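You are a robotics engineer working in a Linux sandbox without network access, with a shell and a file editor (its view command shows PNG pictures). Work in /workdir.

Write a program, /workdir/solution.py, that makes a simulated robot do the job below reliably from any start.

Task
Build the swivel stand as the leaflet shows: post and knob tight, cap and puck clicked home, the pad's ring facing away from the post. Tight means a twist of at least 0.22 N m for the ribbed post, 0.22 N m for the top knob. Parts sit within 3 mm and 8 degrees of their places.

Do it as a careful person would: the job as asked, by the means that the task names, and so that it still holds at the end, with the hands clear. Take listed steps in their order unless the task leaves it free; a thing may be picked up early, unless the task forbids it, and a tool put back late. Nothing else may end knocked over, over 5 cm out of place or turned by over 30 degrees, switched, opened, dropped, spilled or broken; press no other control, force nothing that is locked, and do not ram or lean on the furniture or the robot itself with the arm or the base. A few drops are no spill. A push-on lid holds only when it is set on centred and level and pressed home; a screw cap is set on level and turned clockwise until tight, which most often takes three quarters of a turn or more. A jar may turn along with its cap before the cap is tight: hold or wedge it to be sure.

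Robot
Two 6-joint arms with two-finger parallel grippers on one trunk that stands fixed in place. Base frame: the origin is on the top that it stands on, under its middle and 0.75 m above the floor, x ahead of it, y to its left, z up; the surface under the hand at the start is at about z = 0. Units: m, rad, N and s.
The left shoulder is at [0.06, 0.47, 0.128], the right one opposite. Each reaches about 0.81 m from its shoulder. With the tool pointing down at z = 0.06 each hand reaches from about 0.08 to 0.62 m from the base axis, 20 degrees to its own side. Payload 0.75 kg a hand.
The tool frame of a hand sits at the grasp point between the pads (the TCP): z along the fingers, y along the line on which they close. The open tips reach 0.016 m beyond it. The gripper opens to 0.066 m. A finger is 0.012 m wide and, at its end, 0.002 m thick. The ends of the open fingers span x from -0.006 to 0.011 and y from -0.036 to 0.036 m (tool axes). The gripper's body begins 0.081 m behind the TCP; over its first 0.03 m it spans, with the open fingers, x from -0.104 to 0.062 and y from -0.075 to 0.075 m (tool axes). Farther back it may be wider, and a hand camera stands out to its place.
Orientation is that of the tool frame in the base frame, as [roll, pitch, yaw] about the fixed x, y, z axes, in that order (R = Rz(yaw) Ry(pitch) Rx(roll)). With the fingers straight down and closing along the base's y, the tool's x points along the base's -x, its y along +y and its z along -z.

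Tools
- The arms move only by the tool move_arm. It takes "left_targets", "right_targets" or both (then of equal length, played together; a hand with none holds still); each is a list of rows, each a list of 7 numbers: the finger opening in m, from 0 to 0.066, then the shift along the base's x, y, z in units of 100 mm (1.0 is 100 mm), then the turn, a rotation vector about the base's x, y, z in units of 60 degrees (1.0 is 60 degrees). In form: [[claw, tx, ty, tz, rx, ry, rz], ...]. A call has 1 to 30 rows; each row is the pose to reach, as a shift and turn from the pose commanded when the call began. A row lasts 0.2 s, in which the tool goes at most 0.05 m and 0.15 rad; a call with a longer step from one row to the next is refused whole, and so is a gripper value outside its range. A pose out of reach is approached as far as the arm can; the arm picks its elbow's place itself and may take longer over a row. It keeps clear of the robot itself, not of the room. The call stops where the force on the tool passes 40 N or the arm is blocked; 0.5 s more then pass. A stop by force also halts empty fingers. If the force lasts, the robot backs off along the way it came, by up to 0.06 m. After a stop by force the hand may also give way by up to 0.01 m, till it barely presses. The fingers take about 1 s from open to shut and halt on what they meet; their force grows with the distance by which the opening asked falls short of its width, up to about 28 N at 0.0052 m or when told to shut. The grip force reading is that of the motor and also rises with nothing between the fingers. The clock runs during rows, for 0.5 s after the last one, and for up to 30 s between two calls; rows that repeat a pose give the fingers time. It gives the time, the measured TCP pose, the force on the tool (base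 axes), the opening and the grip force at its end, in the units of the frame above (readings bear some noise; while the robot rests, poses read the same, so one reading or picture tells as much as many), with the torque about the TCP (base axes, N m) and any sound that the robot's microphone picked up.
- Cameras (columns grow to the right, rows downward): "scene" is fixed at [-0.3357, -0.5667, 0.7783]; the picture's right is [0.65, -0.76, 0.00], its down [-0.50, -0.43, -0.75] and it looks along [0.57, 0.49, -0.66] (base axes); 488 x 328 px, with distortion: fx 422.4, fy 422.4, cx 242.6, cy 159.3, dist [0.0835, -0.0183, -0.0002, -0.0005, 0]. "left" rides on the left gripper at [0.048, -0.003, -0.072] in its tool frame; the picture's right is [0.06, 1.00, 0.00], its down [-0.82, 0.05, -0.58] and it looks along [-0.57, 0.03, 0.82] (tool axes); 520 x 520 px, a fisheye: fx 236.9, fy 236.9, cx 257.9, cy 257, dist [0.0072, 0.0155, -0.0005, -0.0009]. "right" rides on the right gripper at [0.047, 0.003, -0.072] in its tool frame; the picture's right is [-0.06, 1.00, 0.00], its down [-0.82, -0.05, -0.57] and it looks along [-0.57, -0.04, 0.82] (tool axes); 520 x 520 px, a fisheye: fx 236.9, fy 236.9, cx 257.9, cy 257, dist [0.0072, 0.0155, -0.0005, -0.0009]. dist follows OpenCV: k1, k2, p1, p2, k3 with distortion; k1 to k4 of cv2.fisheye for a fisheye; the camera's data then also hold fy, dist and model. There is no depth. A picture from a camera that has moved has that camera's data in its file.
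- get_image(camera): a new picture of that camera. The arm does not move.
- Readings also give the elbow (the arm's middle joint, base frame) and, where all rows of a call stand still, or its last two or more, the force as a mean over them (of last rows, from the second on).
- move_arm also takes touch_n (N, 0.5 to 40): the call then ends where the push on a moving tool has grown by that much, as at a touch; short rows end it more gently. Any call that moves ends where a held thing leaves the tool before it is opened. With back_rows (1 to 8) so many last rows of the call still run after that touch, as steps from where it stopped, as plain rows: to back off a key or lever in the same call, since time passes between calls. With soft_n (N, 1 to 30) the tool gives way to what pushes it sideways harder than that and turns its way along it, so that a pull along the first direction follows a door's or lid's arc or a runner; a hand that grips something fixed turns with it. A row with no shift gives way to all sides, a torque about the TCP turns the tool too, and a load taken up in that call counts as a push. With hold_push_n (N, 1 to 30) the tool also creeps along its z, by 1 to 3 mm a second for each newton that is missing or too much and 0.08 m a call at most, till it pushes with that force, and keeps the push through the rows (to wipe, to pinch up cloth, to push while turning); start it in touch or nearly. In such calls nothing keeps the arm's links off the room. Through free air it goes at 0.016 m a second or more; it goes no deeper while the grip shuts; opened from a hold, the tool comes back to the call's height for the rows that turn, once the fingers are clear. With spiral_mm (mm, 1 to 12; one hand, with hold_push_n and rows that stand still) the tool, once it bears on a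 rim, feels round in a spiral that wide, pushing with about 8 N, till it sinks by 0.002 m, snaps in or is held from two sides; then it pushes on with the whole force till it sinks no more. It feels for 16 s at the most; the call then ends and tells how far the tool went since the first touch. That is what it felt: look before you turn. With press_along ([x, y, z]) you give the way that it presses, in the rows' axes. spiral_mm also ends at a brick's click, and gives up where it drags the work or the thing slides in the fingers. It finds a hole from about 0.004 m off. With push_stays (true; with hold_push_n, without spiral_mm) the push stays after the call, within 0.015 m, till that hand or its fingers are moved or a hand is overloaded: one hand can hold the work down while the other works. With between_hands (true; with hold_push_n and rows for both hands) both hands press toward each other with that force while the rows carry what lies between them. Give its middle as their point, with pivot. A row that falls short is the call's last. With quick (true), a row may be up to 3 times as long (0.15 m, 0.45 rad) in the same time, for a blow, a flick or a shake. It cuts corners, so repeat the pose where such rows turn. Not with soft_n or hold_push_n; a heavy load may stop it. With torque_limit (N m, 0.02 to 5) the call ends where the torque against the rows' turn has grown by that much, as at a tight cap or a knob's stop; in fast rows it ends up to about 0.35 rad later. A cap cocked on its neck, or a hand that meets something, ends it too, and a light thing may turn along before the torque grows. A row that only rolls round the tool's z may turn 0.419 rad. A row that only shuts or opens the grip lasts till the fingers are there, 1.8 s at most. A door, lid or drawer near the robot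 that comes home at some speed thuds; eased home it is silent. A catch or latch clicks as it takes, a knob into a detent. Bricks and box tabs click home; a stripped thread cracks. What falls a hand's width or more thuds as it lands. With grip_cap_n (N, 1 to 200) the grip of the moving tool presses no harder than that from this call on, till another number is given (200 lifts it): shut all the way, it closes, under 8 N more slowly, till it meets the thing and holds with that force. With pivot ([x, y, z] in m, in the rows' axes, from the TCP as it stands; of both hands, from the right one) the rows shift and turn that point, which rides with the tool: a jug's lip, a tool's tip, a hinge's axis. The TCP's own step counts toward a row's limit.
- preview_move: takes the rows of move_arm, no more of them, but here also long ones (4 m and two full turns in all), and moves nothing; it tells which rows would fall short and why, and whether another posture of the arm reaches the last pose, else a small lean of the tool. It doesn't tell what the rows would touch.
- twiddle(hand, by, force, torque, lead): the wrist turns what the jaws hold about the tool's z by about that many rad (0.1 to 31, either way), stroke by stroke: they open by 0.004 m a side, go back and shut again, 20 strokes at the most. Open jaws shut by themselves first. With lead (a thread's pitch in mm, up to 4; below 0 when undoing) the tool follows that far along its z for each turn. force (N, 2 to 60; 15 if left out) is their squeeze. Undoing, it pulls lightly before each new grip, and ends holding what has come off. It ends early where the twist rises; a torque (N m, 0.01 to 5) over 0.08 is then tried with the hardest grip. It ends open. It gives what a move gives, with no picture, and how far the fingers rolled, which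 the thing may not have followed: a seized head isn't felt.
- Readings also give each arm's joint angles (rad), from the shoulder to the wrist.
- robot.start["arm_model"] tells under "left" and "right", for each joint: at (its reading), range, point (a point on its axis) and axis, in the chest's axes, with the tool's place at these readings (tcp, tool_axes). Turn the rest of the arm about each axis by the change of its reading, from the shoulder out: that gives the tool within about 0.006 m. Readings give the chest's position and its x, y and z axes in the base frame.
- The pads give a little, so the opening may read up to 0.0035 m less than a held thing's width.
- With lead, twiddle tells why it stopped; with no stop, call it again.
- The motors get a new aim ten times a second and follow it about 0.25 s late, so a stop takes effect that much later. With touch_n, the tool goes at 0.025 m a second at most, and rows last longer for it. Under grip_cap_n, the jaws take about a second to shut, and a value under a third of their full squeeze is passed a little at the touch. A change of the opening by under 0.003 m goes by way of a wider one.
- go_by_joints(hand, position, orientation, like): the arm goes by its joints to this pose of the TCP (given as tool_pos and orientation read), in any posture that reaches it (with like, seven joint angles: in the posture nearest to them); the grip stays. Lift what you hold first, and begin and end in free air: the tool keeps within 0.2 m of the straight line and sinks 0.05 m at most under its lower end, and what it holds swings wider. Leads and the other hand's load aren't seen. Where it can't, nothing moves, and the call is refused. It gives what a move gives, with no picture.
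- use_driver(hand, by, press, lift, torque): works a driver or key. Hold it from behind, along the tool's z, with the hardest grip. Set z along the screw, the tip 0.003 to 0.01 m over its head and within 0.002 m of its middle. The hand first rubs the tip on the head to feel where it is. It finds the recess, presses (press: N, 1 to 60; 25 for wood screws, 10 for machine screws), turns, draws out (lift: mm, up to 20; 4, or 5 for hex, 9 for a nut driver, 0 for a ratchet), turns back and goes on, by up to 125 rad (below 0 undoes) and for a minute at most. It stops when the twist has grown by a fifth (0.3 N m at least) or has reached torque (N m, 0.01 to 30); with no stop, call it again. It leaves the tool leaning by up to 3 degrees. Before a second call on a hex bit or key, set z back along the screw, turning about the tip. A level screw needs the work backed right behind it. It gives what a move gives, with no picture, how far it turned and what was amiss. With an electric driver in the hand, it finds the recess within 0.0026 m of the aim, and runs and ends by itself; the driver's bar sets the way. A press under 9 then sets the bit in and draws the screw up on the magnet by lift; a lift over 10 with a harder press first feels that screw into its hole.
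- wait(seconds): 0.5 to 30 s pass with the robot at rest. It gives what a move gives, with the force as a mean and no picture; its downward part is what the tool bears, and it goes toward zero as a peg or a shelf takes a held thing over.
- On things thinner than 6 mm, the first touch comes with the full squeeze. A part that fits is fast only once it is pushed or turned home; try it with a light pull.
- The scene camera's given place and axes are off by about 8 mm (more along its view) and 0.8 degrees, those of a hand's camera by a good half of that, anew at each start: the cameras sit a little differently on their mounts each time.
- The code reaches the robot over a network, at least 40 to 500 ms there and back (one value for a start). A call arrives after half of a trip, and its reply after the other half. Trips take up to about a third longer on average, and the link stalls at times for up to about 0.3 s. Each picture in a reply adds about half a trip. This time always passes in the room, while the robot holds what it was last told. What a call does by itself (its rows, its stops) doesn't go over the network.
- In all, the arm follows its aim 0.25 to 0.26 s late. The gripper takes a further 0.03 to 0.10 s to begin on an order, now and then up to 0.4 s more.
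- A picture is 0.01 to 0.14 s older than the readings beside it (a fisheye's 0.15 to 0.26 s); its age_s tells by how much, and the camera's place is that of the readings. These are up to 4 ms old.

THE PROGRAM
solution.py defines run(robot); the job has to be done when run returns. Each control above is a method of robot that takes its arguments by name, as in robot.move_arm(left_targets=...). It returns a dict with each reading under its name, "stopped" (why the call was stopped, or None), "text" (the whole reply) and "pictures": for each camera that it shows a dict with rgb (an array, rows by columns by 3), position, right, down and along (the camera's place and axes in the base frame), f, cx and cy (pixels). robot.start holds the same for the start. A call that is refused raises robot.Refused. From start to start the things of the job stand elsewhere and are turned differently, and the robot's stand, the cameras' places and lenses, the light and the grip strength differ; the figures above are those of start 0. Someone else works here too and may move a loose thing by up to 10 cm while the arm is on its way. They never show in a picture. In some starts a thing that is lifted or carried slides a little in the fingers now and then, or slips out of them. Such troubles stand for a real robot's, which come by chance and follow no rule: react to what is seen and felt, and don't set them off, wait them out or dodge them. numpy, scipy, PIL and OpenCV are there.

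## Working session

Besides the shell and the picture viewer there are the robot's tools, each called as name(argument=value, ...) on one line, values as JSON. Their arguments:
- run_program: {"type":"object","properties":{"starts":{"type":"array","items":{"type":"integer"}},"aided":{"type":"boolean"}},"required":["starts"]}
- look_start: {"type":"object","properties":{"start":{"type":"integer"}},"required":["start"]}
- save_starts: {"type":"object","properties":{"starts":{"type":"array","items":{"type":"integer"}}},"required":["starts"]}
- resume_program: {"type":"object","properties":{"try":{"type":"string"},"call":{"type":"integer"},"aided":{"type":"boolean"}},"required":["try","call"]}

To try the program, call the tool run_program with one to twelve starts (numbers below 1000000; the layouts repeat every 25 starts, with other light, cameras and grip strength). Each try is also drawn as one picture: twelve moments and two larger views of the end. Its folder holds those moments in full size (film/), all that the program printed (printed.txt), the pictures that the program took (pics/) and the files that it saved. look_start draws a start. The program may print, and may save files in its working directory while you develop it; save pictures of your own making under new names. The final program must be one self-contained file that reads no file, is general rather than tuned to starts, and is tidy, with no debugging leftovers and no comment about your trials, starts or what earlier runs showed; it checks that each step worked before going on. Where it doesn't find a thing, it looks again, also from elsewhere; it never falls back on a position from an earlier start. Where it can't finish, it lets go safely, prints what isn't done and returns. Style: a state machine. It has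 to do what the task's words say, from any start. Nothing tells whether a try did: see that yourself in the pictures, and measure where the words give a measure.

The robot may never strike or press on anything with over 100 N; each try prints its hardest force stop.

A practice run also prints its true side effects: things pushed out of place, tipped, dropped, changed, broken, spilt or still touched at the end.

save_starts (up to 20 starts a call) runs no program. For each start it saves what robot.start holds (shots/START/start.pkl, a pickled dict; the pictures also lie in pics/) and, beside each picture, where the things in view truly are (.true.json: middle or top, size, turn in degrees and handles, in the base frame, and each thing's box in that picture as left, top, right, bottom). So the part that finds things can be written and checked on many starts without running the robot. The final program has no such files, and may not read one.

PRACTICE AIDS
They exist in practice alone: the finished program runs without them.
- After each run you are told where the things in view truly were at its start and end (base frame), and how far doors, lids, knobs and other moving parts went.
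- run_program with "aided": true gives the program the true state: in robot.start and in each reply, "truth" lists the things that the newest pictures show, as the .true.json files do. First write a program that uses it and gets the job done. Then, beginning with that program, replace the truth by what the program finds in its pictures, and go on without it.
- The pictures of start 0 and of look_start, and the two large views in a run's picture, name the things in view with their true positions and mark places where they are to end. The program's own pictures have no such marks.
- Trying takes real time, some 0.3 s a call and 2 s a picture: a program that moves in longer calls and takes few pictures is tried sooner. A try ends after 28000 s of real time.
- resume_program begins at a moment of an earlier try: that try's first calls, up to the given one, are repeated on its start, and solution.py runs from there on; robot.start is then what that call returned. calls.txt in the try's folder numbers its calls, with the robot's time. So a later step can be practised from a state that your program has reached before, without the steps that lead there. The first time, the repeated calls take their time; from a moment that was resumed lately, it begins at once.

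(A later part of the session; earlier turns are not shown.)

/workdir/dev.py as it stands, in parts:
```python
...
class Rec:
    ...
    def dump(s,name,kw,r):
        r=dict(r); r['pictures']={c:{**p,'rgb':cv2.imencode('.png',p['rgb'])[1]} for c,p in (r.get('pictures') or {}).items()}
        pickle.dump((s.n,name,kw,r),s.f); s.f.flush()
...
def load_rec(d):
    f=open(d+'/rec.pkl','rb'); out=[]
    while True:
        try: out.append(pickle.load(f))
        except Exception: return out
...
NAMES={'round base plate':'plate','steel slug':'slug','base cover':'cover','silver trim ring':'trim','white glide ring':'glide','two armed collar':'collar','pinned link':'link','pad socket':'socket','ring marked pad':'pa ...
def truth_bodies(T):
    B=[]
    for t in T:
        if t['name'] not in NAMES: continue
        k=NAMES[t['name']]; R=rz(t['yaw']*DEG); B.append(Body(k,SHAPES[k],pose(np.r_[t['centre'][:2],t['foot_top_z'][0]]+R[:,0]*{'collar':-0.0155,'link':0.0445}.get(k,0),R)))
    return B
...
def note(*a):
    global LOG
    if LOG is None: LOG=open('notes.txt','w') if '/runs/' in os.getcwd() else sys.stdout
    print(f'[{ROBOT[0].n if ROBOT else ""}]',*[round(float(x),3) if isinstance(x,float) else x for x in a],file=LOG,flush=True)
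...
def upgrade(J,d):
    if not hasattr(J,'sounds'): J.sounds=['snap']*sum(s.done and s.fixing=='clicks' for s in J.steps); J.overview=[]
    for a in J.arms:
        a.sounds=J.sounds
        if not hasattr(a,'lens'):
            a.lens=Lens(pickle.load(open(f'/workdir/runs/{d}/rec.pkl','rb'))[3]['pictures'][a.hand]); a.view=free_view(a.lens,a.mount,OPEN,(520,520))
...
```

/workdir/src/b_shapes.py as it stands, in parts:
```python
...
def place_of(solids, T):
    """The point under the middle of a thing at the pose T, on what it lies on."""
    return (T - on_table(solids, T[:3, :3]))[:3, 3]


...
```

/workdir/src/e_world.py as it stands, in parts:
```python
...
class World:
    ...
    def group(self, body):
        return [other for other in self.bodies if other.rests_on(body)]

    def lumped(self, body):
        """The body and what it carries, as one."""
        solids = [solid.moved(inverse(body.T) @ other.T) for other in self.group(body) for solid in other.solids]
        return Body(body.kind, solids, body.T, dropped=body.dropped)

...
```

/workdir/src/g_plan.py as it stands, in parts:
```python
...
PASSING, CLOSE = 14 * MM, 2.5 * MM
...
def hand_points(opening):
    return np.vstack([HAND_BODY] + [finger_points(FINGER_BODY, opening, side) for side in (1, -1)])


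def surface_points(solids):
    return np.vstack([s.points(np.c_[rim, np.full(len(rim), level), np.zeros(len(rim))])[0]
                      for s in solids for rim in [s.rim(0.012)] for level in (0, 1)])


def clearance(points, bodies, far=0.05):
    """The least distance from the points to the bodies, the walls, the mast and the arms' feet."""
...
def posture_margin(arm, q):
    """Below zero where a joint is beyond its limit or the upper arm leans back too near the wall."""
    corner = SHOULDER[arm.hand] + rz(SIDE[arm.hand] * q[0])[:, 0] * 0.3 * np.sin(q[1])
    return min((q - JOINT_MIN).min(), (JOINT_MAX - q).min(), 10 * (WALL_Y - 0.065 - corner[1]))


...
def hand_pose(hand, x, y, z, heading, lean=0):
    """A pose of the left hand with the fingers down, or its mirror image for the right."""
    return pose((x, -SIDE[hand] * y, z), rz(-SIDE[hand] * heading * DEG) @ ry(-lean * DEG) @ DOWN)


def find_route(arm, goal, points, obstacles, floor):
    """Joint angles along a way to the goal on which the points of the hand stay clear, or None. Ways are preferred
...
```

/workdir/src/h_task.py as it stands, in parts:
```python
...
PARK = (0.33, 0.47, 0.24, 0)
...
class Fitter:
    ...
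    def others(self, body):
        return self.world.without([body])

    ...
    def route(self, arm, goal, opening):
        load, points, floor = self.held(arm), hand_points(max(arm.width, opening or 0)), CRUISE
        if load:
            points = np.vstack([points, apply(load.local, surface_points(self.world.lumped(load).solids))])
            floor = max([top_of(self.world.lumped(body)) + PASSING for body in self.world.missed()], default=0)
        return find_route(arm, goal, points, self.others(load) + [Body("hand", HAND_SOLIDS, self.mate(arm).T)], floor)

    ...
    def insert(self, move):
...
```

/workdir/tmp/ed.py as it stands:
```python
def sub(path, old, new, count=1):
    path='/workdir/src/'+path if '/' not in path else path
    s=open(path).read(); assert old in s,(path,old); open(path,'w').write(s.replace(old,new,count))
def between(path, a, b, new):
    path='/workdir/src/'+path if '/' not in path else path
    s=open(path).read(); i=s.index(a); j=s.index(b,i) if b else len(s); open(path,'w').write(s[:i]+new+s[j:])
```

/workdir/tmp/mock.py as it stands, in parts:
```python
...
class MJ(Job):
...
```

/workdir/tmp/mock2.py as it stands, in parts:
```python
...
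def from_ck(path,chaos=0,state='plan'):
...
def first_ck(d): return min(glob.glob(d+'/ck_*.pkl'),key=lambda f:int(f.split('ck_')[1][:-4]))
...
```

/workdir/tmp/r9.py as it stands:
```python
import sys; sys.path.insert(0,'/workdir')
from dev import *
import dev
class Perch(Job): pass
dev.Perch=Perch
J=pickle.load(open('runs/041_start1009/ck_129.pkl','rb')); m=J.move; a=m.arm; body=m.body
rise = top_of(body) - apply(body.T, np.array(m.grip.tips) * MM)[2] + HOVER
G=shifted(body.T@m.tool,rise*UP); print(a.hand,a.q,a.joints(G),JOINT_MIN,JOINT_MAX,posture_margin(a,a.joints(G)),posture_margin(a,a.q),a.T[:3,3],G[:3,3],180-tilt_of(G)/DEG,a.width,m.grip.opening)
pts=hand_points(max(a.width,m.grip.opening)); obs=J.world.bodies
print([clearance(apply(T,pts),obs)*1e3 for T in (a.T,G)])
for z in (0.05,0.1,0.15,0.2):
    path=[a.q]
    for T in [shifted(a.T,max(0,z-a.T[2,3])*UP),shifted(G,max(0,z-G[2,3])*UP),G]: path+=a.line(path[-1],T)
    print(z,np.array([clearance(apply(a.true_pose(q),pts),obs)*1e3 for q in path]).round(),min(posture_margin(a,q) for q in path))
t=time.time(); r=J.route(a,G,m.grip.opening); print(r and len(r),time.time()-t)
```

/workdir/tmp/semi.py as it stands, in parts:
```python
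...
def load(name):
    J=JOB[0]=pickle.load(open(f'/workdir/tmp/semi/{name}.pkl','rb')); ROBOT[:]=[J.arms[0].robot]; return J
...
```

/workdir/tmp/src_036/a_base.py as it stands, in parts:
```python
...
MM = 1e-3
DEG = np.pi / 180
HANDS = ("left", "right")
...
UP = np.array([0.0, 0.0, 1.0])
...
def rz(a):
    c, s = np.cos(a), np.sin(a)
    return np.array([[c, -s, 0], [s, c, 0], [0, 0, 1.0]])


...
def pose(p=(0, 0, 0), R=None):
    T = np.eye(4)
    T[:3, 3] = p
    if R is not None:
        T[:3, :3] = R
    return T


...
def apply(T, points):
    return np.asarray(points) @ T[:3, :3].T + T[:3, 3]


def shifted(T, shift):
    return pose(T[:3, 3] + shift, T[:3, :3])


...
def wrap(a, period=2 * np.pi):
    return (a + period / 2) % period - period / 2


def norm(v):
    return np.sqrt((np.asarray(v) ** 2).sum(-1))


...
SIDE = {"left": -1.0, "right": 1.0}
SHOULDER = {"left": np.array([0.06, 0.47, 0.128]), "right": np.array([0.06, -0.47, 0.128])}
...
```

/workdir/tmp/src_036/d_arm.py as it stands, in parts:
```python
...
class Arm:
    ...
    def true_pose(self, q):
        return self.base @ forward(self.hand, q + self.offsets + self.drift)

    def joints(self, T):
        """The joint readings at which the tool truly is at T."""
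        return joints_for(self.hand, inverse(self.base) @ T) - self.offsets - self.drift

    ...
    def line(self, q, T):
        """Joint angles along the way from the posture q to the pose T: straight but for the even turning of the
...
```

```bash
cd /workdir && export OPENBLAS_NUM_THREADS=1 && cat >> tmp/r9.py <<'E'
home=hand_pose(a.hand,*PARK); r=J.route(a,home,None); print('park',r and len(r))
q0,T0=a.q,a.T
for R in (0.26,0.28,0.3,0.33,0.36):
  for z in (0.1,0.2,0.3):
    x,y,_=SHOULDER['left']+R*rz(-1.0)[:,0]; via=hand_pose('left',x,y,z,-1/DEG)@pose(R=rz(SIDE['left']*a.joints(G)[5]))
    path=[a.joints(via)]; path+=a.line(path[-1],shifted(G,.04*UP))
    print(R,z,path[0][5].round(2),np.array([clearance(apply(a.true_pose(q),pts),obs)*1e3 for q in path]).round(),round(min(posture_margin(a,q) for q in path),2))
a.q=a.joints(home); a.T=home; r=J.route(a,G,m.grip.opening); print('from park',r and len(r))
E
python tmp/r9.py | tail -n 18; sed -n 1,104p src/a_base.py
```

```text
None 5.272323846817017
park 35
0.26 0.1 -0.99 [50. 50. 50. 50. 50. 50. 50. 50. 36. 24. 18. 21. 31. 23. 12. 12. 18.] 0.22
0.26 0.2 -0.99 [50. 50. 50. 50. 50. 50. 50. 50. 36. 23. 18. 21. 31. 23. 12. 12. 18.] -0.01
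0.26 0.3 -0.99 [50. 50. 50. 50. 50. 50. 50. 50. 36. 23. 18. 21. 31. 23. 12. 12. 18.] 0.03
0.28 0.1 -0.99 [50. 50. 50. 50. 50. 50. 50. 46. 29. 16. 10. 16. 26. 20. 10. 11. 18.] 0.38
0.28 0.2 -0.99 [50. 50. 50. 50. 50. 50. 50. 46. 29. 16. 10. 16. 26. 20. 10. 11. 18.] 0.15
0.28 0.3 -0.99 [50. 50. 50. 50. 50. 50. 50. 46. 29. 16. 10. 16. 26. 20. 10. 11. 18.] 0.18
0.3 0.1 -0.99 [50. 50. 50. 50. 50. 50. 50. 42. 23.  9.  3. 10. 22. 17.  7. 10. 18.] 0.53
0.3 0.2 -0.99 [50. 50. 50. 50. 50. 50. 50. 42. 23.  9.  3. 10. 22. 17.  7. 10. 18.] 0.31
0.3 0.3 -0.99 [50. 50. 50. 50. 50. 50. 50. 42. 23.  9.  3. 10. 22. 16.  7. 10. 18.] 0.33
0.33 0.1 -0.99 [50. 50. 50. 50. 50. 50. 48. 32. 17. -1. -8.  2. 15. 12.  4.  9. 18.] 0.71
0.33 0.2 -0.99 [50. 50. 50. 50. 50. 50. 48. 32. 17. -1. -9.  2. 15. 12.  4.  9. 18.] 0.54
0.33 0.3 -0.99 [50. 50. 50. 50. 50. 50. 48. 32. 17. -1. -9.  2. 15. 12.  4.  9. 18.] 0.32
0.36 0.1 -0.99 [ 50.  50.  50.  50.  50.  50.  39.  25.   8.  -7. -20.  -4.   9.   7.  -0.   7.  18.] 0.71
0.36 0.2 -0.99 [ 50.  50.  50.  50.  50.  50.  38.  25.   8.  -7. -20.  -4.   9.   7.  -0.   7.  18.] 0.64
0.36 0.3 -0.99 [ 50.  50.  50.  50.  50.  50.  38.  24.   8.  -7. -20.  -4.   9.   7.  -0.   7.  18.] 0.3
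from park None
"""Builds the swivel stand as its leaflet shows.

The parts are found in the hand cameras' pictures by their outlines. One filter keeps their poses together with the
errors of the arms, and every photo corrects it. One hand fits a part while the other watches from the side.

The states (class Job):
    survey -> plan -> take -> fit -> (tighten | click) -> let_go -> check -> plan ... -> finish
    tell_ring, tell_puck    settle which way the pad's ring faces, and which of the discs is the puck
    search, inspect         find a part that is missed, and see how a dropped one lies
    put_down, put_back      set a part aside, or down for a new grip
    recover                 follows any setback: it gets the hands clear and looks again
"""
import itertools
import re
from dataclasses import dataclass, replace
from functools import cached_property, lru_cache

import cv2
import numpy as np
from scipy.optimize import linear_sum_assignment
from scipy.spatial.transform import Rotation

MM = 1e-3
DEG = np.pi / 180
HANDS = ("left", "right")
OPEN = 0.066
UP = np.array([0.0, 0.0, 1.0])
DOWN = np.diag([-1.0, 1.0, -1.0])


# ---------------------------------------------------------------- poses

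def rx(a):
    c, s = np.cos(a), np.sin(a)
    return np.array([[1.0, 0, 0], [0, c, -s], [0, s, c]])


def ry(a):
    c, s = np.cos(a), np.sin(a)
    return np.array([[c, 0, s], [0, 1.0, 0], [-s, 0, c]])


def rz(a):
    c, s = np.cos(a), np.sin(a)
    return np.array([[c, -s, 0], [s, c, 0], [0, 0, 1.0]])


def turn(vector):
    return cv2.Rodrigues(np.array(vector, float))[0]


def turn_vector(R):
    return Rotation.from_matrix(R).as_rotvec()


def pose(p=(0, 0, 0), R=None):
    T = np.eye(4)
    T[:3, 3] = p
    if R is not None:
        T[:3, :3] = R
    return T


def inverse(T):
    return pose(-T[:3, 3] @ T[:3, :3], T[:3, :3].T)


def apply(T, points):
    return np.asarray(points) @ T[:3, :3].T + T[:3, 3]


def shifted(T, shift):
    return pose(T[:3, 3] + shift, T[:3, :3])


def nudged(T, twist):
    """T shifted by twist[:3] and turned about its own origin by twist[3:], in base axes."""
    return pose(T[:3, 3] + twist[:3], turn(twist[3:]) @ T[:3, :3])


def twist_between(A, B):
    """The twist that nudges A onto B."""
    return np.r_[B[:3, 3] - A[:3, 3], turn_vector(B[:3, :3] @ A[:3, :3].T)]


def skew(v):
    return np.array([[0.0, -v[2], v[1]], [v[2], 0, -v[0]], [-v[1], v[0], 0]])


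def adjoint(T):
    """Turns a twist in the frame T into one about the base's origin."""
    A = np.kron(np.eye(2), T[:3, :3])
    A[:3, 3:] = skew(T[:3, 3]) @ T[:3, :3]
    return A


def yaw_of(T):
    return np.arctan2(T[1, 0] - T[0, 1], T[0, 0] + T[1, 1])


def tilt_of(T):
    return np.arccos(np.clip(T[2, 2], -1, 1))
```

```bash
cd /workdir && export OPENBLAS_NUM_THREADS=1 && python - <<'E'
import sys; sys.path.insert(0,'tmp')
from ed import *
between('g_plan.py','def find_route(',None,'''def find_route(arm, goal, points, obstacles, floor):
    """Joint angles along a way to the goal on which the points of the hand stay clear, or None. It is the shortest
    way above the height floor that is tight nowhere but at its ends, or else the least tight one."""
    start, dice, tight_paths = arm.T, np.random.default_rng(0), []
    at_ends = min([PASSING] + [clearance(apply(T, points), obstacles) - MM for T in (start, goal)])
    least_margin = min(0, posture_margin(arm, arm.q) - 0.002)

    def raised(T, height):
        return shifted(T, max(0, height - T[2, 3]) * UP)

    def detour():
        shares, bearing = np.sort(dice.uniform(-0.5, 1.5, 2)), dice.uniform(0, 1.8)
        x, y, _ = SHOULDER["left"] + dice.uniform(0.26, 0.48) * rz(-bearing)[:, 0]
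        via = hand_pose(arm.hand, x, y, dice.uniform(0.08, 0.3), -bearing / DEG)
        rolls = SIDE[arm.hand] * np.interp(shares, (0, 1), (arm.q[5], arm.joints(goal)[5]))
        first, last = (shifted(T, dice.choice([0, 0.04, 0.1]) * UP) for T in (start, goal))
        return [first] + [via @ pose(R=rz(roll)) for roll in rolls] + [last, goal]

    def length(way):
        places = np.array([T[:3, 3] for T in [start] + way])
        legs, too_low = np.diff(places, axis=0), np.minimum(places[1:, 2], places[:-1, 2]) < floor + hang
        return norm(legs).sum() + 0.05 * len(way) + (too_low & (norm(legs[:, :2]) > 0.03)).any()

    lowest = apply(start, points)[:, 2].min()
    hang = start[2, 3] - lowest
    ways = [[raised(start, z), raised(goal, z), goal] for z in np.arange(min(start[2, 3], goal[2, 3]), 0.32, 0.02)]
    for way in sorted(ways + [detour() for _ in range(250)], key=length):
        path = [arm.q]
        for T in way:
            path += arm.line(path[-1], T)
        if min(posture_margin(arm, q) for q in path) < least_margin:
            continue
        poses = np.array([arm.true_pose(q) for a, b in zip(path, path[1:]) for q in ((a + b) / 2, b)])
        swept = np.array([apply(T, points) for T in poses])
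        room = clearance(np.vstack(swept), obstacles, PASSING)
        if room >= min(at_ends, PASSING / 2) and swept[..., 2].min() > min(0.008, lowest - MM):
            under_way = np.minimum(*(norm((poses - end)[:, :2, 3]) for end in (start, goal))) > 0.04
            passing = clearance(np.vstack(swept[under_way]), obstacles, PASSING) if under_way.any() else PASSING
            if room >= at_ends and passing >= PASSING:
                return path[1:]
            tight_paths.append((room + passing, path[1:]))
    note("   tight", len(tight_paths), max([t[0] for t in tight_paths], default=0) * 1e3, at_ends * 1e3)  # DEV
    return max(tight_paths, key=score_of)[1] if tight_paths else None
''')
E
python tmp/r9.py | grep -v '^0\.'; cat tmp/mock.py; sed -n 1,58p src/e_world.py
```

```text
left [1.48 0.13 2.04 0.2  0.84 2.46] [ 1.76  0.14  2.04  0.06  0.98 -1.03] [-2.9  -1.7   0.42 -1.5   0.4  -2.97] [2.9  1.17 3.02 1.5  2.14 2.97] 0.5758024458848974 0.43741312525856835 [0.06 0.09 0.05] [-0.02  0.13  0.04] 0.0 0.0467 0.047
[np.float64(20.102515296567127), np.float64(17.625748569254583)]
  18.  18.] 0.43741312525856835
42 0.9118425846099854
park 35
from park 50
import sys; sys.path.insert(0,'/workdir')
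import dev, json, collections
from dev import *
REF=pickle.load(open('/workdir/runs/014_start5/ck_37.pkl','rb'))
def layout(s):
    T=[]; src=[json.load(open(f))['things'] for f in glob.glob(f'/workdir/shots/{s}/pics/*.true.json')]
    if os.path.exists(f'/workdir/shots/{s}/full.json'): src=[json.load(open(f'/workdir/shots/{s}/full.json'))]
    for things in src:
        for t in things:
            if not any(u['name']==t['name'] and norm(np.array(u['centre'])-t['centre'])<.01 for u in T): T.append(t)
    return T
class Mock:
    class Refused(Exception): pass
    def __init__(s,st,chaos):
        s.r0=pickle.load(open(f'/workdir/shots/{st}/start.pkl','rb')); s.T={h:readpose(s.r0,h) for h in HANDS}; s.w={h:OPEN for h in HANDS}; s.n=0; s.clock=0; s.truth=None; s.turned=collections.Counter(); s.job=None; s.q={}; s.tq=0.1
        s.start=s.reply(); s.start['pictures']=s.r0['pictures']; s.rng=np.random.default_rng(st+100*chaos); s.chaos=chaos; s.photos=0
    def reply(s,stopped=None):
        r=dict(stopped=stopped,text='a click',clock=s.clock,heard='')
        for h in HANDS:
            a=joints_for(h,s.T[h]); s.q[h]=np.clip(s.q.get(h,a),a-SLACK,a+SLACK); T=forward(h,s.q[h])
            r.update({h+'_tool_pos':T[:3,3],h+'_orientation':Rotation.from_matrix(T[:3,:3]).as_euler('xyz'),h+'_grip_width':s.w[h],h+'_force':[0,0,0],h+'_torque':[0,0,s.tq]})
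        return r
    def go_by_joints(s,hand,position,orientation,like):
        s.n+=1; s.T[hand]=pose(position,Rotation.from_euler('xyz',orientation).as_matrix()); return s.reply()
    def move_arm(s,**kw):
        s.n+=1; (k,rows),=[x for x in kw.items() if 'targets' in x[0]]; h=k[:-8]; T0=s.T[h]; assert 0<len(rows)<=30; stop=None
        for i,w in enumerate(np.array(rows)):
            T=nudged(T0,np.r_[w[1:4]/10,w[4:]*60*DEG]); d=twist_between(s.T[h],T); roll=d[3:]@T[:3,2]
            assert norm(d[:3])<=.05 and (norm(d[3:])<=.15 or norm(d[3:])<min(.419,abs(roll)+.002)),d
            assert joint_margin(h,T)>-0.12,(h,joints_for(h,T))
            s.T[h]=T; m=s.job.move; a=joints_for(h,T); s.q[h]=np.clip(s.q[h],a-SLACK,a+SLACK)
            s.w[h]=w[0] if w[0] or not m else m.grip.width*MM
            if not w[0] and m and m.step and m.step.fixing=='screws' and norm(d[:3])<1e-4: s.turned[m.body.kind]+=roll; s.tq=.1 if s.turned[m.body.kind]<20 else .6
            if s.chaos and s.rng.uniform()<0.002: stop='stopped by chaos'; break
        s.clock+=.2*len(rows)+.8
        return s.reply(stop)
dev.find_mount=lambda p,given,o: given
Arm.press=lambda s,f: s.play(s.timed([np.r_[(s.q+s.bias)[:5],s.aim[5]]],.3))
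dev.checkpoint=lambda *a: None
class MJ(Job):
    def look(s,*arms,**k):
        arm=arms[0]; R=arm.robot; R.photos+=len(arms); R.n+=len(arms)
        for b in s.world.missed():
            if R.rng.uniform()<.5: b.missed=False
        if R.chaos and R.rng.uniform()<0.03 and not s.part("plate").parent:
            roots=[b for b in s.world.bodies if not b.parent and b.kind in GRIPS]; b=s.part('plate') if R.rng.uniform()<.5 and not s.part('plate').parent else roots[R.rng.integers(len(roots))]; old=b.local
            for _ in range(20):
                b.local=shifted(old,rz(R.rng.uniform(0,7))[:,0]*R.rng.uniform(.03,.1))
                if clearance(apply(b.T,surface_points(b.solids)),s.others(b))>.01 and clearance(apply(arm.T,hand_points(arm.width)),s.world.group(b))>.005: s.log.append(f'<{b.kind} moved>'); break
                b.local=old
        return {b:0.8 for b in s.world.bodies}
    def inspect(s):
        b=s.world.dropped()[0]; t=tilt_of(b.T); b.local=tipped(b.solids,b.T,t-np.pi/2) if t>1.7 else b.T if t>1 else standing(b.T); b.dropped=False; s.photograph=lambda a: None
        for a in s.arms: s.park(s.mate(a)); s.side_photos(a,b,3*cross(b.T[:3,2],UP))
        return s.plan
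    def locate_old(s,bodies,*a):
        bodies[0].missed=False; return True
    def click(s):
        s.sounds.append('snap'); return super().click()
    def check(s):
        if s.move.step.frail: s.sounds.append('pop')
        return super().check()
    def watch(s,a,place,*r):
        ok=super().watch(a,place,*r); v=apply(a.T,a.mount[:3,3])-place
        if not ok: s.log.append('(blind)')
        elif os.environ.get('V'): s.log.append(f'({norm(v)*100:.0f},{np.arctan2(v[1],v[0])/DEG:.0f},{np.arcsin(unit(v)[2])/DEG:.0f},o{np.arccos(-unit(v)@(a.T@a.mount)[:3,2])/DEG:.0f})')
        return ok
    def old_bring(s,m):
        super().bring(m); a=m.eyes[-1]; v=apply(a.T,a.mount[:3,3])-(s.part(m.step.carrier).T@m.seat)[:3,3]-m.step.entries[-1]*MM*UP
        if len(m.eyes)<2: s.log.append('(blind)')
        elif os.environ.get('V'): s.log.append(f'({norm(v)*100:.0f},{np.arctan2(v[1],v[0])/DEG:.0f},{np.arcsin(unit(v)[2])/DEG:.0f},r{a.q[5]:.1f})')
    def take(s):
        m=s.move; s.log.append(f"{m.body.kind}{'' if m.step else '>'}:{m.arm.hand[0]}{round(180-tilt_of(m.origin@m.tool)/DEG) or ''}"); return super().take()
def trial(st,chaos=0):
    R=Mock(st,chaos); ROBOT[:]=[R]; J=R.job=MJ(R); J.log=[]; W=J.world; T=layout(st)
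    dev.note=lambda *a: J.log.append('!'+str(a[1])[:45]) if a[0]=='SETBACK' else None
    dev.print=lambda *a: J.log.append(' '.join(map(str,a)))
    for b in truth_bodies(T):
        if b.kind=='pad': h=Body('holder',SHAPES['holder'],None); W.put(h,None,standing(b.T),spread(1)); W.put(b,h,pose(7*MM*UP),spread(1))
        else: W.put(b,None,b.T,spread(1))
    lf=[t for t in T if 'leaflet' in t['name']]; L=REF.part('leaflet').T
    if lf: L=pose(np.r_[lf[0]['centre'][:2],0],rz((lf[0]['yaw']+96)*DEG))@pose((-.601,.001,0))@L
    W.put(Body('leaflet',SHAPES['leaflet'],None),None,L,spread(1))
    for k in (collections.Counter(sum(KIT,()))-collections.Counter(b.kind for b in W.bodies)).elements():
        J.log.append('?'+k); b=Body(k,SHAPES[k],None)
        if k=='holder': W.put(b,None,REF.part('holder').T,spread(1)); W.put(Body('pad',SHAPES['pad'],None),b,pose(7*MM*UP),spread(1)); continue
        while True:
            b.local=shifted(REF.part(k).T,np.r_[R.rng.normal(0,.05,2),0])
            if clearance(apply(b.T,surface_points(b.solids)),W.bodies)>.03: break
        W.put(b,None,b.local,spread(1))
    t=time.time(); J.work(J.plan)
    print(st,f'cpu {time.time()-t:.0f} sim {R.clock:.0f} calls {R.n} ph {R.photos}',J.site[:2],' '.join(J.log),flush=True)
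if __name__=='__main__':
    for st in eval(sys.argv[1]): trial(st,int((sys.argv+[0])[2]))


# ---------------------------------------------------------------- what is known of the scene

TABLE_LOW, TABLE_HIGH = np.array([-0.05, -0.60]), np.array([0.71, 0.61])
DRIFT = np.array([1.0, 1.2, 1.2, 2.5, 2.5, 2.5]) * 1e-3
ARM_PRIOR = np.r_[0.012, 0.012, 0.012, 0.045, 0.03, 0.035, DRIFT, [6 * MM] * 3, 0.004, 0.004, 0]
PINCH = np.array([3.0, 0, 11]) * MM
# How a part may have moved in the fingers between two looks, in the tool's axes.
SLIP = np.array([0.6 * MM, 0.15 * MM, 0.6 * MM, 0.3 * DEG, 1.5 * DEG, 0.3 * DEG])
SEEN = 0.4
SCENERY = ("leaflet", "holder")
FIXTURES = ((np.zeros(2), 0.06), (SHOULDER["left"][:2], 0.112), (SHOULDER["right"][:2], 0.112))


def spread(sideways, yaw=0.0, height=0.0, tilt=0.0):
    """Standard deviations of a pose, from mm and degrees."""
    return np.r_[np.array([sideways, sideways, height]) * MM, np.array([tilt, tilt, yaw]) * DEG]


def covariance(node, sigma):
    """Of a node's unknowns. A body's spread is given in its parent's axes, a held one's about the finger tips."""
    axes = np.eye(len(sigma))
    if isinstance(node, Body):
        axes = adjoint(inverse(node.local) @ pose(PINCH if isinstance(node.parent, Arm) else node.local[:3, 3]))
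    return axes @ np.diag(sigma ** 2) @ axes.T


def strayed(body):
    """Poses on its parent to which a body may have moved a short way, and the spread about each."""
    if isinstance(body.parent, Arm):
        slips = [(0, 0, a) for a in (0, 10, -10, 20, -20)] + [(4, 0, 0), (-4, 0, 0), (0, 4, 0), (0, -4, 0)]
        moves = [pose(PINCH + np.array([x, 0, z]) * MM, ry(a * DEG)) @ pose(-PINCH) for x, z, a in slips]
        return [move @ body.local for move in moves], 4 * SLIP
    if not body.parent:
        shifts = itertools.product((-8 * MM, 0, 8 * MM), (-8 * MM, 0, 8 * MM), [0])
        return [shifted(body.local, shift) for shift in shifts], spread(5, 8)
    if body.kind == "collar":
        return [body.local @ pose(R=rz(a * DEG)) for a in range(0, 360, 10)], spread(0.7, 6, 1, 1)
    if body.kind in ("pad", "link"):
        lean = rx if body.kind == "pad" else ry
        return [body.local @ pose(R=lean(a * DEG)) for a in (0, 3, -3, 7, -7)], spread(0.7, 2, 2, 2)
    return [], None


def on_free_table(points):
    inside = ((points[..., :2] > TABLE_LOW) & (points[..., :2] < TABLE_HIGH)).all(-1)
    return inside & np.all([norm(points[..., :2] - middle) > radius for middle, radius in FIXTURES], axis=0)


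def ground(camera, rays, height):
    """Where rays of the camera meet a level plane."""
    rays = rays @ camera[:3, :3].T
    return camera[:3, 3] + rays * ((height - camera[2, 3]) / np.minimum(rays[..., 2:], -0.05))


def small_blobs(photo):
    """Rays to the middles of the small things that stand free on the table, and their likely heights."""
```

```bash
cd /workdir && export OPENBLAS_NUM_THREADS=1 && cat > tmp/mock3.py <<'E'
"mock: the part about to be gripped is often moved"
import sys; sys.path.insert(0,'/workdir/tmp')
import mock2
from mock2 import *
class Perch(Job): pass
dev.Perch=Perch
SEED=int(os.environ.get('SEED',0)); PM=float(os.environ.get('PM',.6))
class M3(MJ):
    def travel(s,arm,goal,opening=None):
        super().travel(arm,goal,opening); m=s.move; R=arm.robot
        if not hasattr(s,'rng'): s.rng=np.random.default_rng([SEED,int(R.rng.integers(1e6))]); s.was=set()
        if sys._getframe(1).f_code.co_name=='grasp' and not m.body.parent and m.body not in s.was and s.rng.uniform()<PM:
            b=m.body; old=b.local; s.was.add(b); L=s.world.lumped(b).solids
            for _ in range(20):
                b.local=shifted(old,rz(s.rng.uniform(0,7))[:,0]*s.rng.uniform(.05,.1))
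                if clearance(apply(b.T,surface_points(L)),s.others(b))>.012 and clearance(apply(arm.T,hand_points(arm.width)),s.world.group(b))>.005 and clearance(b.T[None,:3,3],s.others(b))>.012 and not any(clearance(o.T[None,:3,3],[b])<.005 for o in s.others(b)):
                    s.log.append(f'<{b.kind} {b.T[0,3]*1e3:.0f},{b.T[1,3]*1e3:.0f}>'); break
                b.local=old
mock2.MJ=M3
def layouts():
    D={}
    for d in sorted(glob.glob('runs/0[23]*_start*')):
        if glob.glob(d+'/ck_*.pkl') and int(first_ck(d).split('ck_')[1][:-4])<60: D[int(d.split('start')[1])%25]=first_ck(d)
    return D
if __name__=='__main__':
    D=layouts()
    for k in eval(sys.argv[1]):
        if k in D:
            try:
                J=from_ck(D[k])
                if J.step:
                    for a in J.arms: a.robot=None
                    J.__class__=Job; J.__dict__.pop('photograph',0); pickle.dump(J,open(f'tmp/fail_{SEED}_{k}.pkl','wb'))
            except AssertionError as e: print(k,'ASSERT',str(e)[-600:])
        else: print('no',k)
E
(timeout 570 python tmp/mock3.py 'range(0,25,2)' > tmp/m1.txt 2>&1 & timeout 570 python tmp/mock3.py 'range(1,25,2)' > tmp/m2.txt 2>&1; wait); cat tmp/m1.txt tmp/m2.txt | awk '{n=length($0); if ($NF=="ok") print substr($0,1,22) " ok"; else print substr($0,1,22) " ... " substr($0,n>330?n-330:1)}'
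```

```text
150 cpu 22 sim 945 [0. ... h a twist of 0.50 N m. glide:r <glide 404,-115> !the glide is not where it was glide:r collar:r glide:l knob:r <knob 393,-260> !the knob is not where it was knob:r The knob is tight, with a twist of 0.50 N m. cradle:r10 link:r <link 638,-369> !the link is not where it was !the link can't be gripped where it seems to b UNDONE link
152 cpu 32 sim 1027 [  ok
154 cpu 36 sim 1078 [  ok
Traceback (most recent ... Traceback (most recent call last):
  File "/workdir/tmp/m ...   File "/workdir/tmp/mock3.py", line 30, in <module>
    J=from_ck(D[k]) ...     J=from_ck(D[k])
  File "/workdir/tmp/m ...   File "/workdir/tmp/mock2.py", line 4, in from_ck
    J=pickle.load(open ...     J=pickle.load(open(path,'rb')); upgrade(J,path.split('/')[-2]); J.__class__=MJ; st=int(path.split('start')[1].split('/')[0]); R=Mock(st%25,chaos); ROBOT[:]=[R]; R.job=J; J.log=[]; J.clues=[]
                       ...                                     ~~~~~~~^^^^^^^^^^^^^^^^^^^^^^^
  File "/workdir/dev.p ...   File "/workdir/dev.py", line 101, in upgrade
    a.lens=Lens(pickle ...     a.lens=Lens(pickle.load(open(f'/workdir/runs/{d}/rec.pkl','rb'))[3]['pictures'][a.hand]); a.view=free_view(a.lens,a.mount,OPEN,(520,520))
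                       ...                             ~~~~^^^^^^^^^^^^^^^^^^^^^^^^^^^^^^^^^^^
FileNotFoundError: [Er ... FileNotFoundError: [Errno 2] No such file or directory: '/workdir/runs/021_start6/rec.pkl'
151 cpu 33 sim 1087 [  ok
153 cpu 47 sim 923 [ 0 ... h a twist of 0.50 N m. cradle:r10 <cradle 95,-303> !the cradle is not where it was cradle:r10 (blind) link:r <link 223,-301> !the link is not where it was link:r puck:r10 <puck 173,-333> !the puck is not where it was puck:r10 cap:r <cap 99,-23> !the cap is not where it was !the cap can't be gripped where it seems to be UNDONE cap
155 cpu 27 sim 1079 [  ok
157 cpu 28 sim 993 [ 0 ok
Traceback (most recent ... Traceback (most recent call last):
  File "/workdir/tmp/m ...   File "/workdir/tmp/mock3.py", line 30, in <module>
    J=from_ck(D[k]) ...     J=from_ck(D[k])
  File "/workdir/tmp/m ...   File "/workdir/tmp/mock2.py", line 4, in from_ck
    J=pickle.load(open ...     J=pickle.load(open(path,'rb')); upgrade(J,path.split('/')[-2]); J.__class__=MJ; st=int(path.split('start')[1].split('/')[0]); R=Mock(st%25,chaos); ROBOT[:]=[R]; R.job=J; J.log=[]; J.clues=[]
AttributeError: Can't  ... AttributeError: Can't get attribute 'Slips' on <module 'dev' from '/workdir/dev.py'>
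```

```bash
cd /workdir && cat tmp/disp.py; ls runs/*/rec.pkl | wc -l; ls runs/*/notes.txt | wc -l; grep -h "not where it was" runs/0[234]*/notes.txt runs/03*/printed.txt | sed 's/.*the \(.*\) is not.*/\1/' | sort | uniq -c
```

```text
"displace the believed plate before the first observe"
import sys; sys.path.insert(0,'/workdir/tmp')
import semi,copy
from semi import *
FIRST[0]=10**9
old=Fitter.observe
def stop(J,move,slip,doubted=None): raise End
rng=np.random.default_rng(int(os.environ.get('SEED',0)))
for name in sys.argv[1:]:
    J=load(name); Fitter.observe=stop
    try: J.fit()
    except End: pass
    Fitter.observe=old; blob=pickle.dumps(J); out=[]
    for d in (0,12,20,30,45,70,100):
        J=JOB[0]=pickle.loads(blob); ROBOT[:]=[J.arms[0].robot]; p=J.part('plate')
        p.local=nudged(p.local,np.r_[rz(rng.uniform(0,6.3))[:,0]*d*MM,0,0,(d>0)*rng.uniform(-1,1)*float(os.environ.get('YAW',0))*DEG])
        S=[]; dev.trace_photo=lambda v,s: S.append(round(float(s.get(p,-1)),2))
        try: J.observe(J.move,2.5,doubted=J.move.body); r='ok'
        except Setback as e: r='SB'+('h' if 'fingers' in str(e) else '')
        if d==0: T0=p.T.copy(); b0=J.move.body.T.copy()
        e=twist_between(T0,p.T)
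        out.append(f"{d}:{r}{'M' if p.missed else ''}{S} e{norm(e[:3])*1e3:.0f}/{e[5]/DEG:.0f} h{norm((J.move.body.T-b0)[:3,3])*1e3:.1f}")
    print(name,J.move.step.kind,' | '.join(out),flush=True)
43
87
      2 cap
     16 collar
      2 cover
     12 cradle
      5 glide
      9 knob
      2 link
      5 plate
     20 post
      1 puck
     50 slug
      8 socket
      3 stand
      1 trim
```

```bash
cd /workdir && export OPENBLAS_NUM_THREADS=1 && cat > tmp/mv.py <<'E'
import sys; sys.path.insert(0,'/workdir')
from dev import *
rows=[]
for f in sorted(glob.glob('runs/*/rec.pkl')):
    d=os.path.dirname(f); L=load_rec(d); known={}; n0=0
    if not L or not L[0][3].get('truth'): continue
    seen=[]
    for n,name,kw,r in L:
        T=[t for t in r.get('truth') or [] if t['name'] in NAMES and t['foot_top_z'][0]<.002 and t['tilt']==0]
        for t in T:
            key=(t['name'],t['yaw']); c=np.array(t['centre'])
            cand=[k for k in known if k[0]==t['name'] and abs(wrap(k[1]-t['yaw'],360))<=4 and .02<norm(known[k]-c)<.115 and not any(u['name']==t['name'] and norm(np.array(u['centre'])-known[k])<.01 for u in T)]
            if cand and not any(k[0]==t['name'] and norm(known[k]-c)<.02 for k in known) and min(norm(np.array(r[h+'_tool_pos'])[:2]-c[:2]) for h in HANDS if h+'_tool_pos' in r or 1 if h+'_tool_pos' in r) if any(h+'_tool_pos' in r for h in HANDS) and cand else cand:
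                o=known.pop(cand[0]); B=truth_bodies(T); b=min((b for b in B if b.kind==NAMES[t['name']]),key=lambda b:norm(b.T[:2,3]-c[:2]))
                near=min([norm(np.array(r[h+'_tool_pos'])[:2]-c[:2]) for h in HANDS if h+'_tool_pos' in r],default=1)
                if near>.02 and not any(k[0]==t['name'] and norm(known[k]-c)<.02 for k in known):
                    print(d[5:],n,b.kind,(o[:2]*1e3).round(),(c[:2]*1e3).round(),'d',round(norm(o-c)*1e3),'reach',round(min(norm(c[:2]-SHOULDER[h][:2]) for h in HANDS)*1e3),'gap',round(clearance(apply(b.T,surface_points(b.solids)),[x for x in B if x is not b])*1e3),flush=True)
            for k in [k for k in known if k[0]==t['name'] and norm(known[k]-c)<.02]: known.pop(k)
            known[key]=c
E
timeout 550 python tmp/mv.py
```

```text
014_start0 175 slug [300. 231.] [274. 187.] d 51 reach 355 gap 50
015_start13 8 plate [256.  81.] [216.  91.] d 41 reach 410 gap 50
015_start13 9 plate [216.  91.] [174. 103.] d 44 reach 384 gap 50
040_start1000 465 glide [373. -62.] [ 413. -119.] d 70 reach 498 gap 24
040_start1003 171 cover [435. 455.] [384. 521.] d 83 reach 328 gap 26
041_start1009 120 slug [57. 88.] [-16. 127.] d 83 reach 351 gap 50
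041_start1010 521 collar [ 367. -153.] [ 426. -103.] d 77 reach 518 gap 27
```

```bash
cd /workdir && export OPENBLAS_NUM_THREADS=1 && python - <<'E'
import sys; sys.path.insert(0,'tmp')
from ed import *
sub('tmp/mock3.py','dev.Perch=Perch','''dev.Perch=dev.Slips=Perch
LENS=pickle.load(open('runs/041_start1009/ck_129.pkl','rb')).arms
def up(J,d):
    for a,b in zip(J.arms,LENS):
        if not hasattr(a,'lens'): a.lens,a.view=b.lens,b.view
    upgrade(J,d)
mock2.upgrade=up''')
sub('tmp/mock3.py',"s.others(b))>.012 and clearance(apply(arm.T","s.others(b))>.02 and min(norm(place_of(b.solids,b.T)[:2]-SHOULDER[h][:2]) for h in HANDS)<.58 and clearance(apply(arm.T")
E
cat > tmp/m3.sh <<'E'
cd /workdir; export OPENBLAS_NUM_THREADS=1
(timeout 570 python tmp/mock3.py "range(0,25,2)" > tmp/m1.txt 2>&1 & timeout 570 python tmp/mock3.py "range(1,25,2)" > tmp/m2.txt 2>&1; wait); cat tmp/m1.txt tmp/m2.txt | awk '{n=length($0); if ($NF=="ok") printf "%s ok(%s); ",$1,$3; else print "\n" substr($0,1,22) " ... " substr($0,n>260?n-260:1)}'; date
E
SEED=1 bash tmp/m3.sh
```

```text
150 ok(28); 152 ok(31); 154 ok(25); 6 ok(25); 133 ok(25); 
Traceback (most recent ... Traceback (most recent call last):

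  File "/workdir/tmp/m ...   File "/workdir/tmp/mock3.py", line 36, in <module>

    J=from_ck(D[k]) ...     J=from_ck(D[k])

  File "/workdir/tmp/m ...   File "/workdir/tmp/mock2.py", line 4, in from_ck

    J=pickle.load(open ...     J=pickle.load(open(path,'rb')); upgrade(J,path.split('/')[-2]); J.__class__=MJ; st=int(path.split('start')[1].split('/')[0]); R=Mock(st%25,chaos); ROBOT[:]=[R]; R.job=J; J.log=[]; J.clues=[]

AttributeError: Can't  ... AttributeError: Can't get attribute 'Drops' on <module 'dev' from '/workdir/dev.py'>
151 ok(29); 153 ok(31); 155 ok(26); 157 ok(38); 134 ok(24); 136 ok(24); 
Traceback (most recent ... Traceback (most recent call last):

  File "/workdir/tmp/m ...   File "/workdir/tmp/mock3.py", line 36, in <module>

    J=from_ck(D[k]) ...     J=from_ck(D[k])

  File "/workdir/tmp/m ...   File "/workdir/tmp/mock2.py", line 4, in from_ck

    J=pickle.load(open ...     J=pickle.load(open(path,'rb')); upgrade(J,path.split('/')[-2]); J.__class__=MJ; st=int(path.split('start')[1].split('/')[0]); R=Mock(st%25,chaos); ROBOT[:]=[R]; R.job=J; J.log=[]; J.clues=[]

AttributeError: Can't  ... AttributeError: Can't get attribute 'Drops' on <module 'dev' from '/workdir/dev.py'>
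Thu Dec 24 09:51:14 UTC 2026
```

```bash
cd /workdir && sed -i 's/dev.Perch=dev.Slips=Perch/dev.Perch=dev.Slips=dev.Drops=Perch/' tmp/mock3.py && SEED=2 bash tmp/m3.sh
```

```text
150 ok(28); 152 ok(32); 154 ok(38); 6 ok(29); 133 ok(28); 135 ok(27); 137 ok(29); 139 ok(25); 141 ok(30); 143 ok(44); 145 ok(23); 147 ok(34); 
149 cpu 21 sim 391 [ 0 ... nds no free way post:l !the left arm finds no free way post:l !the left arm finds no free way post:l !the left arm finds no free way post:l !the left arm finds no free way post:l !the left arm finds no free way post:l !the left arm finds no free way UNDONE post

151 cpu 20 sim 342 [ 0 ... nds no free way post:l !the left arm finds no free way post:l !the left arm finds no free way post:l !the left arm finds no free way post:l !the left arm finds no free way post:l !the left arm finds no free way post:l !the left arm finds no free way UNDONE post
153 ok(31); 155 ok(27); 157 ok(27); 134 ok(28); 136 ok(25); 
138 cpu 21 sim 336 [ 0 ... nds no free way post:l !the left arm finds no free way post:l !the left arm finds no free way post:l !the left arm finds no free way post:l !the left arm finds no free way post:l !the left arm finds no free way post:l !the left arm finds no free way UNDONE post
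140 ok(25); 142 ok(26); 144 ok(27); 146 ok(24); 148 ok(25); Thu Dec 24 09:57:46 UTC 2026
```

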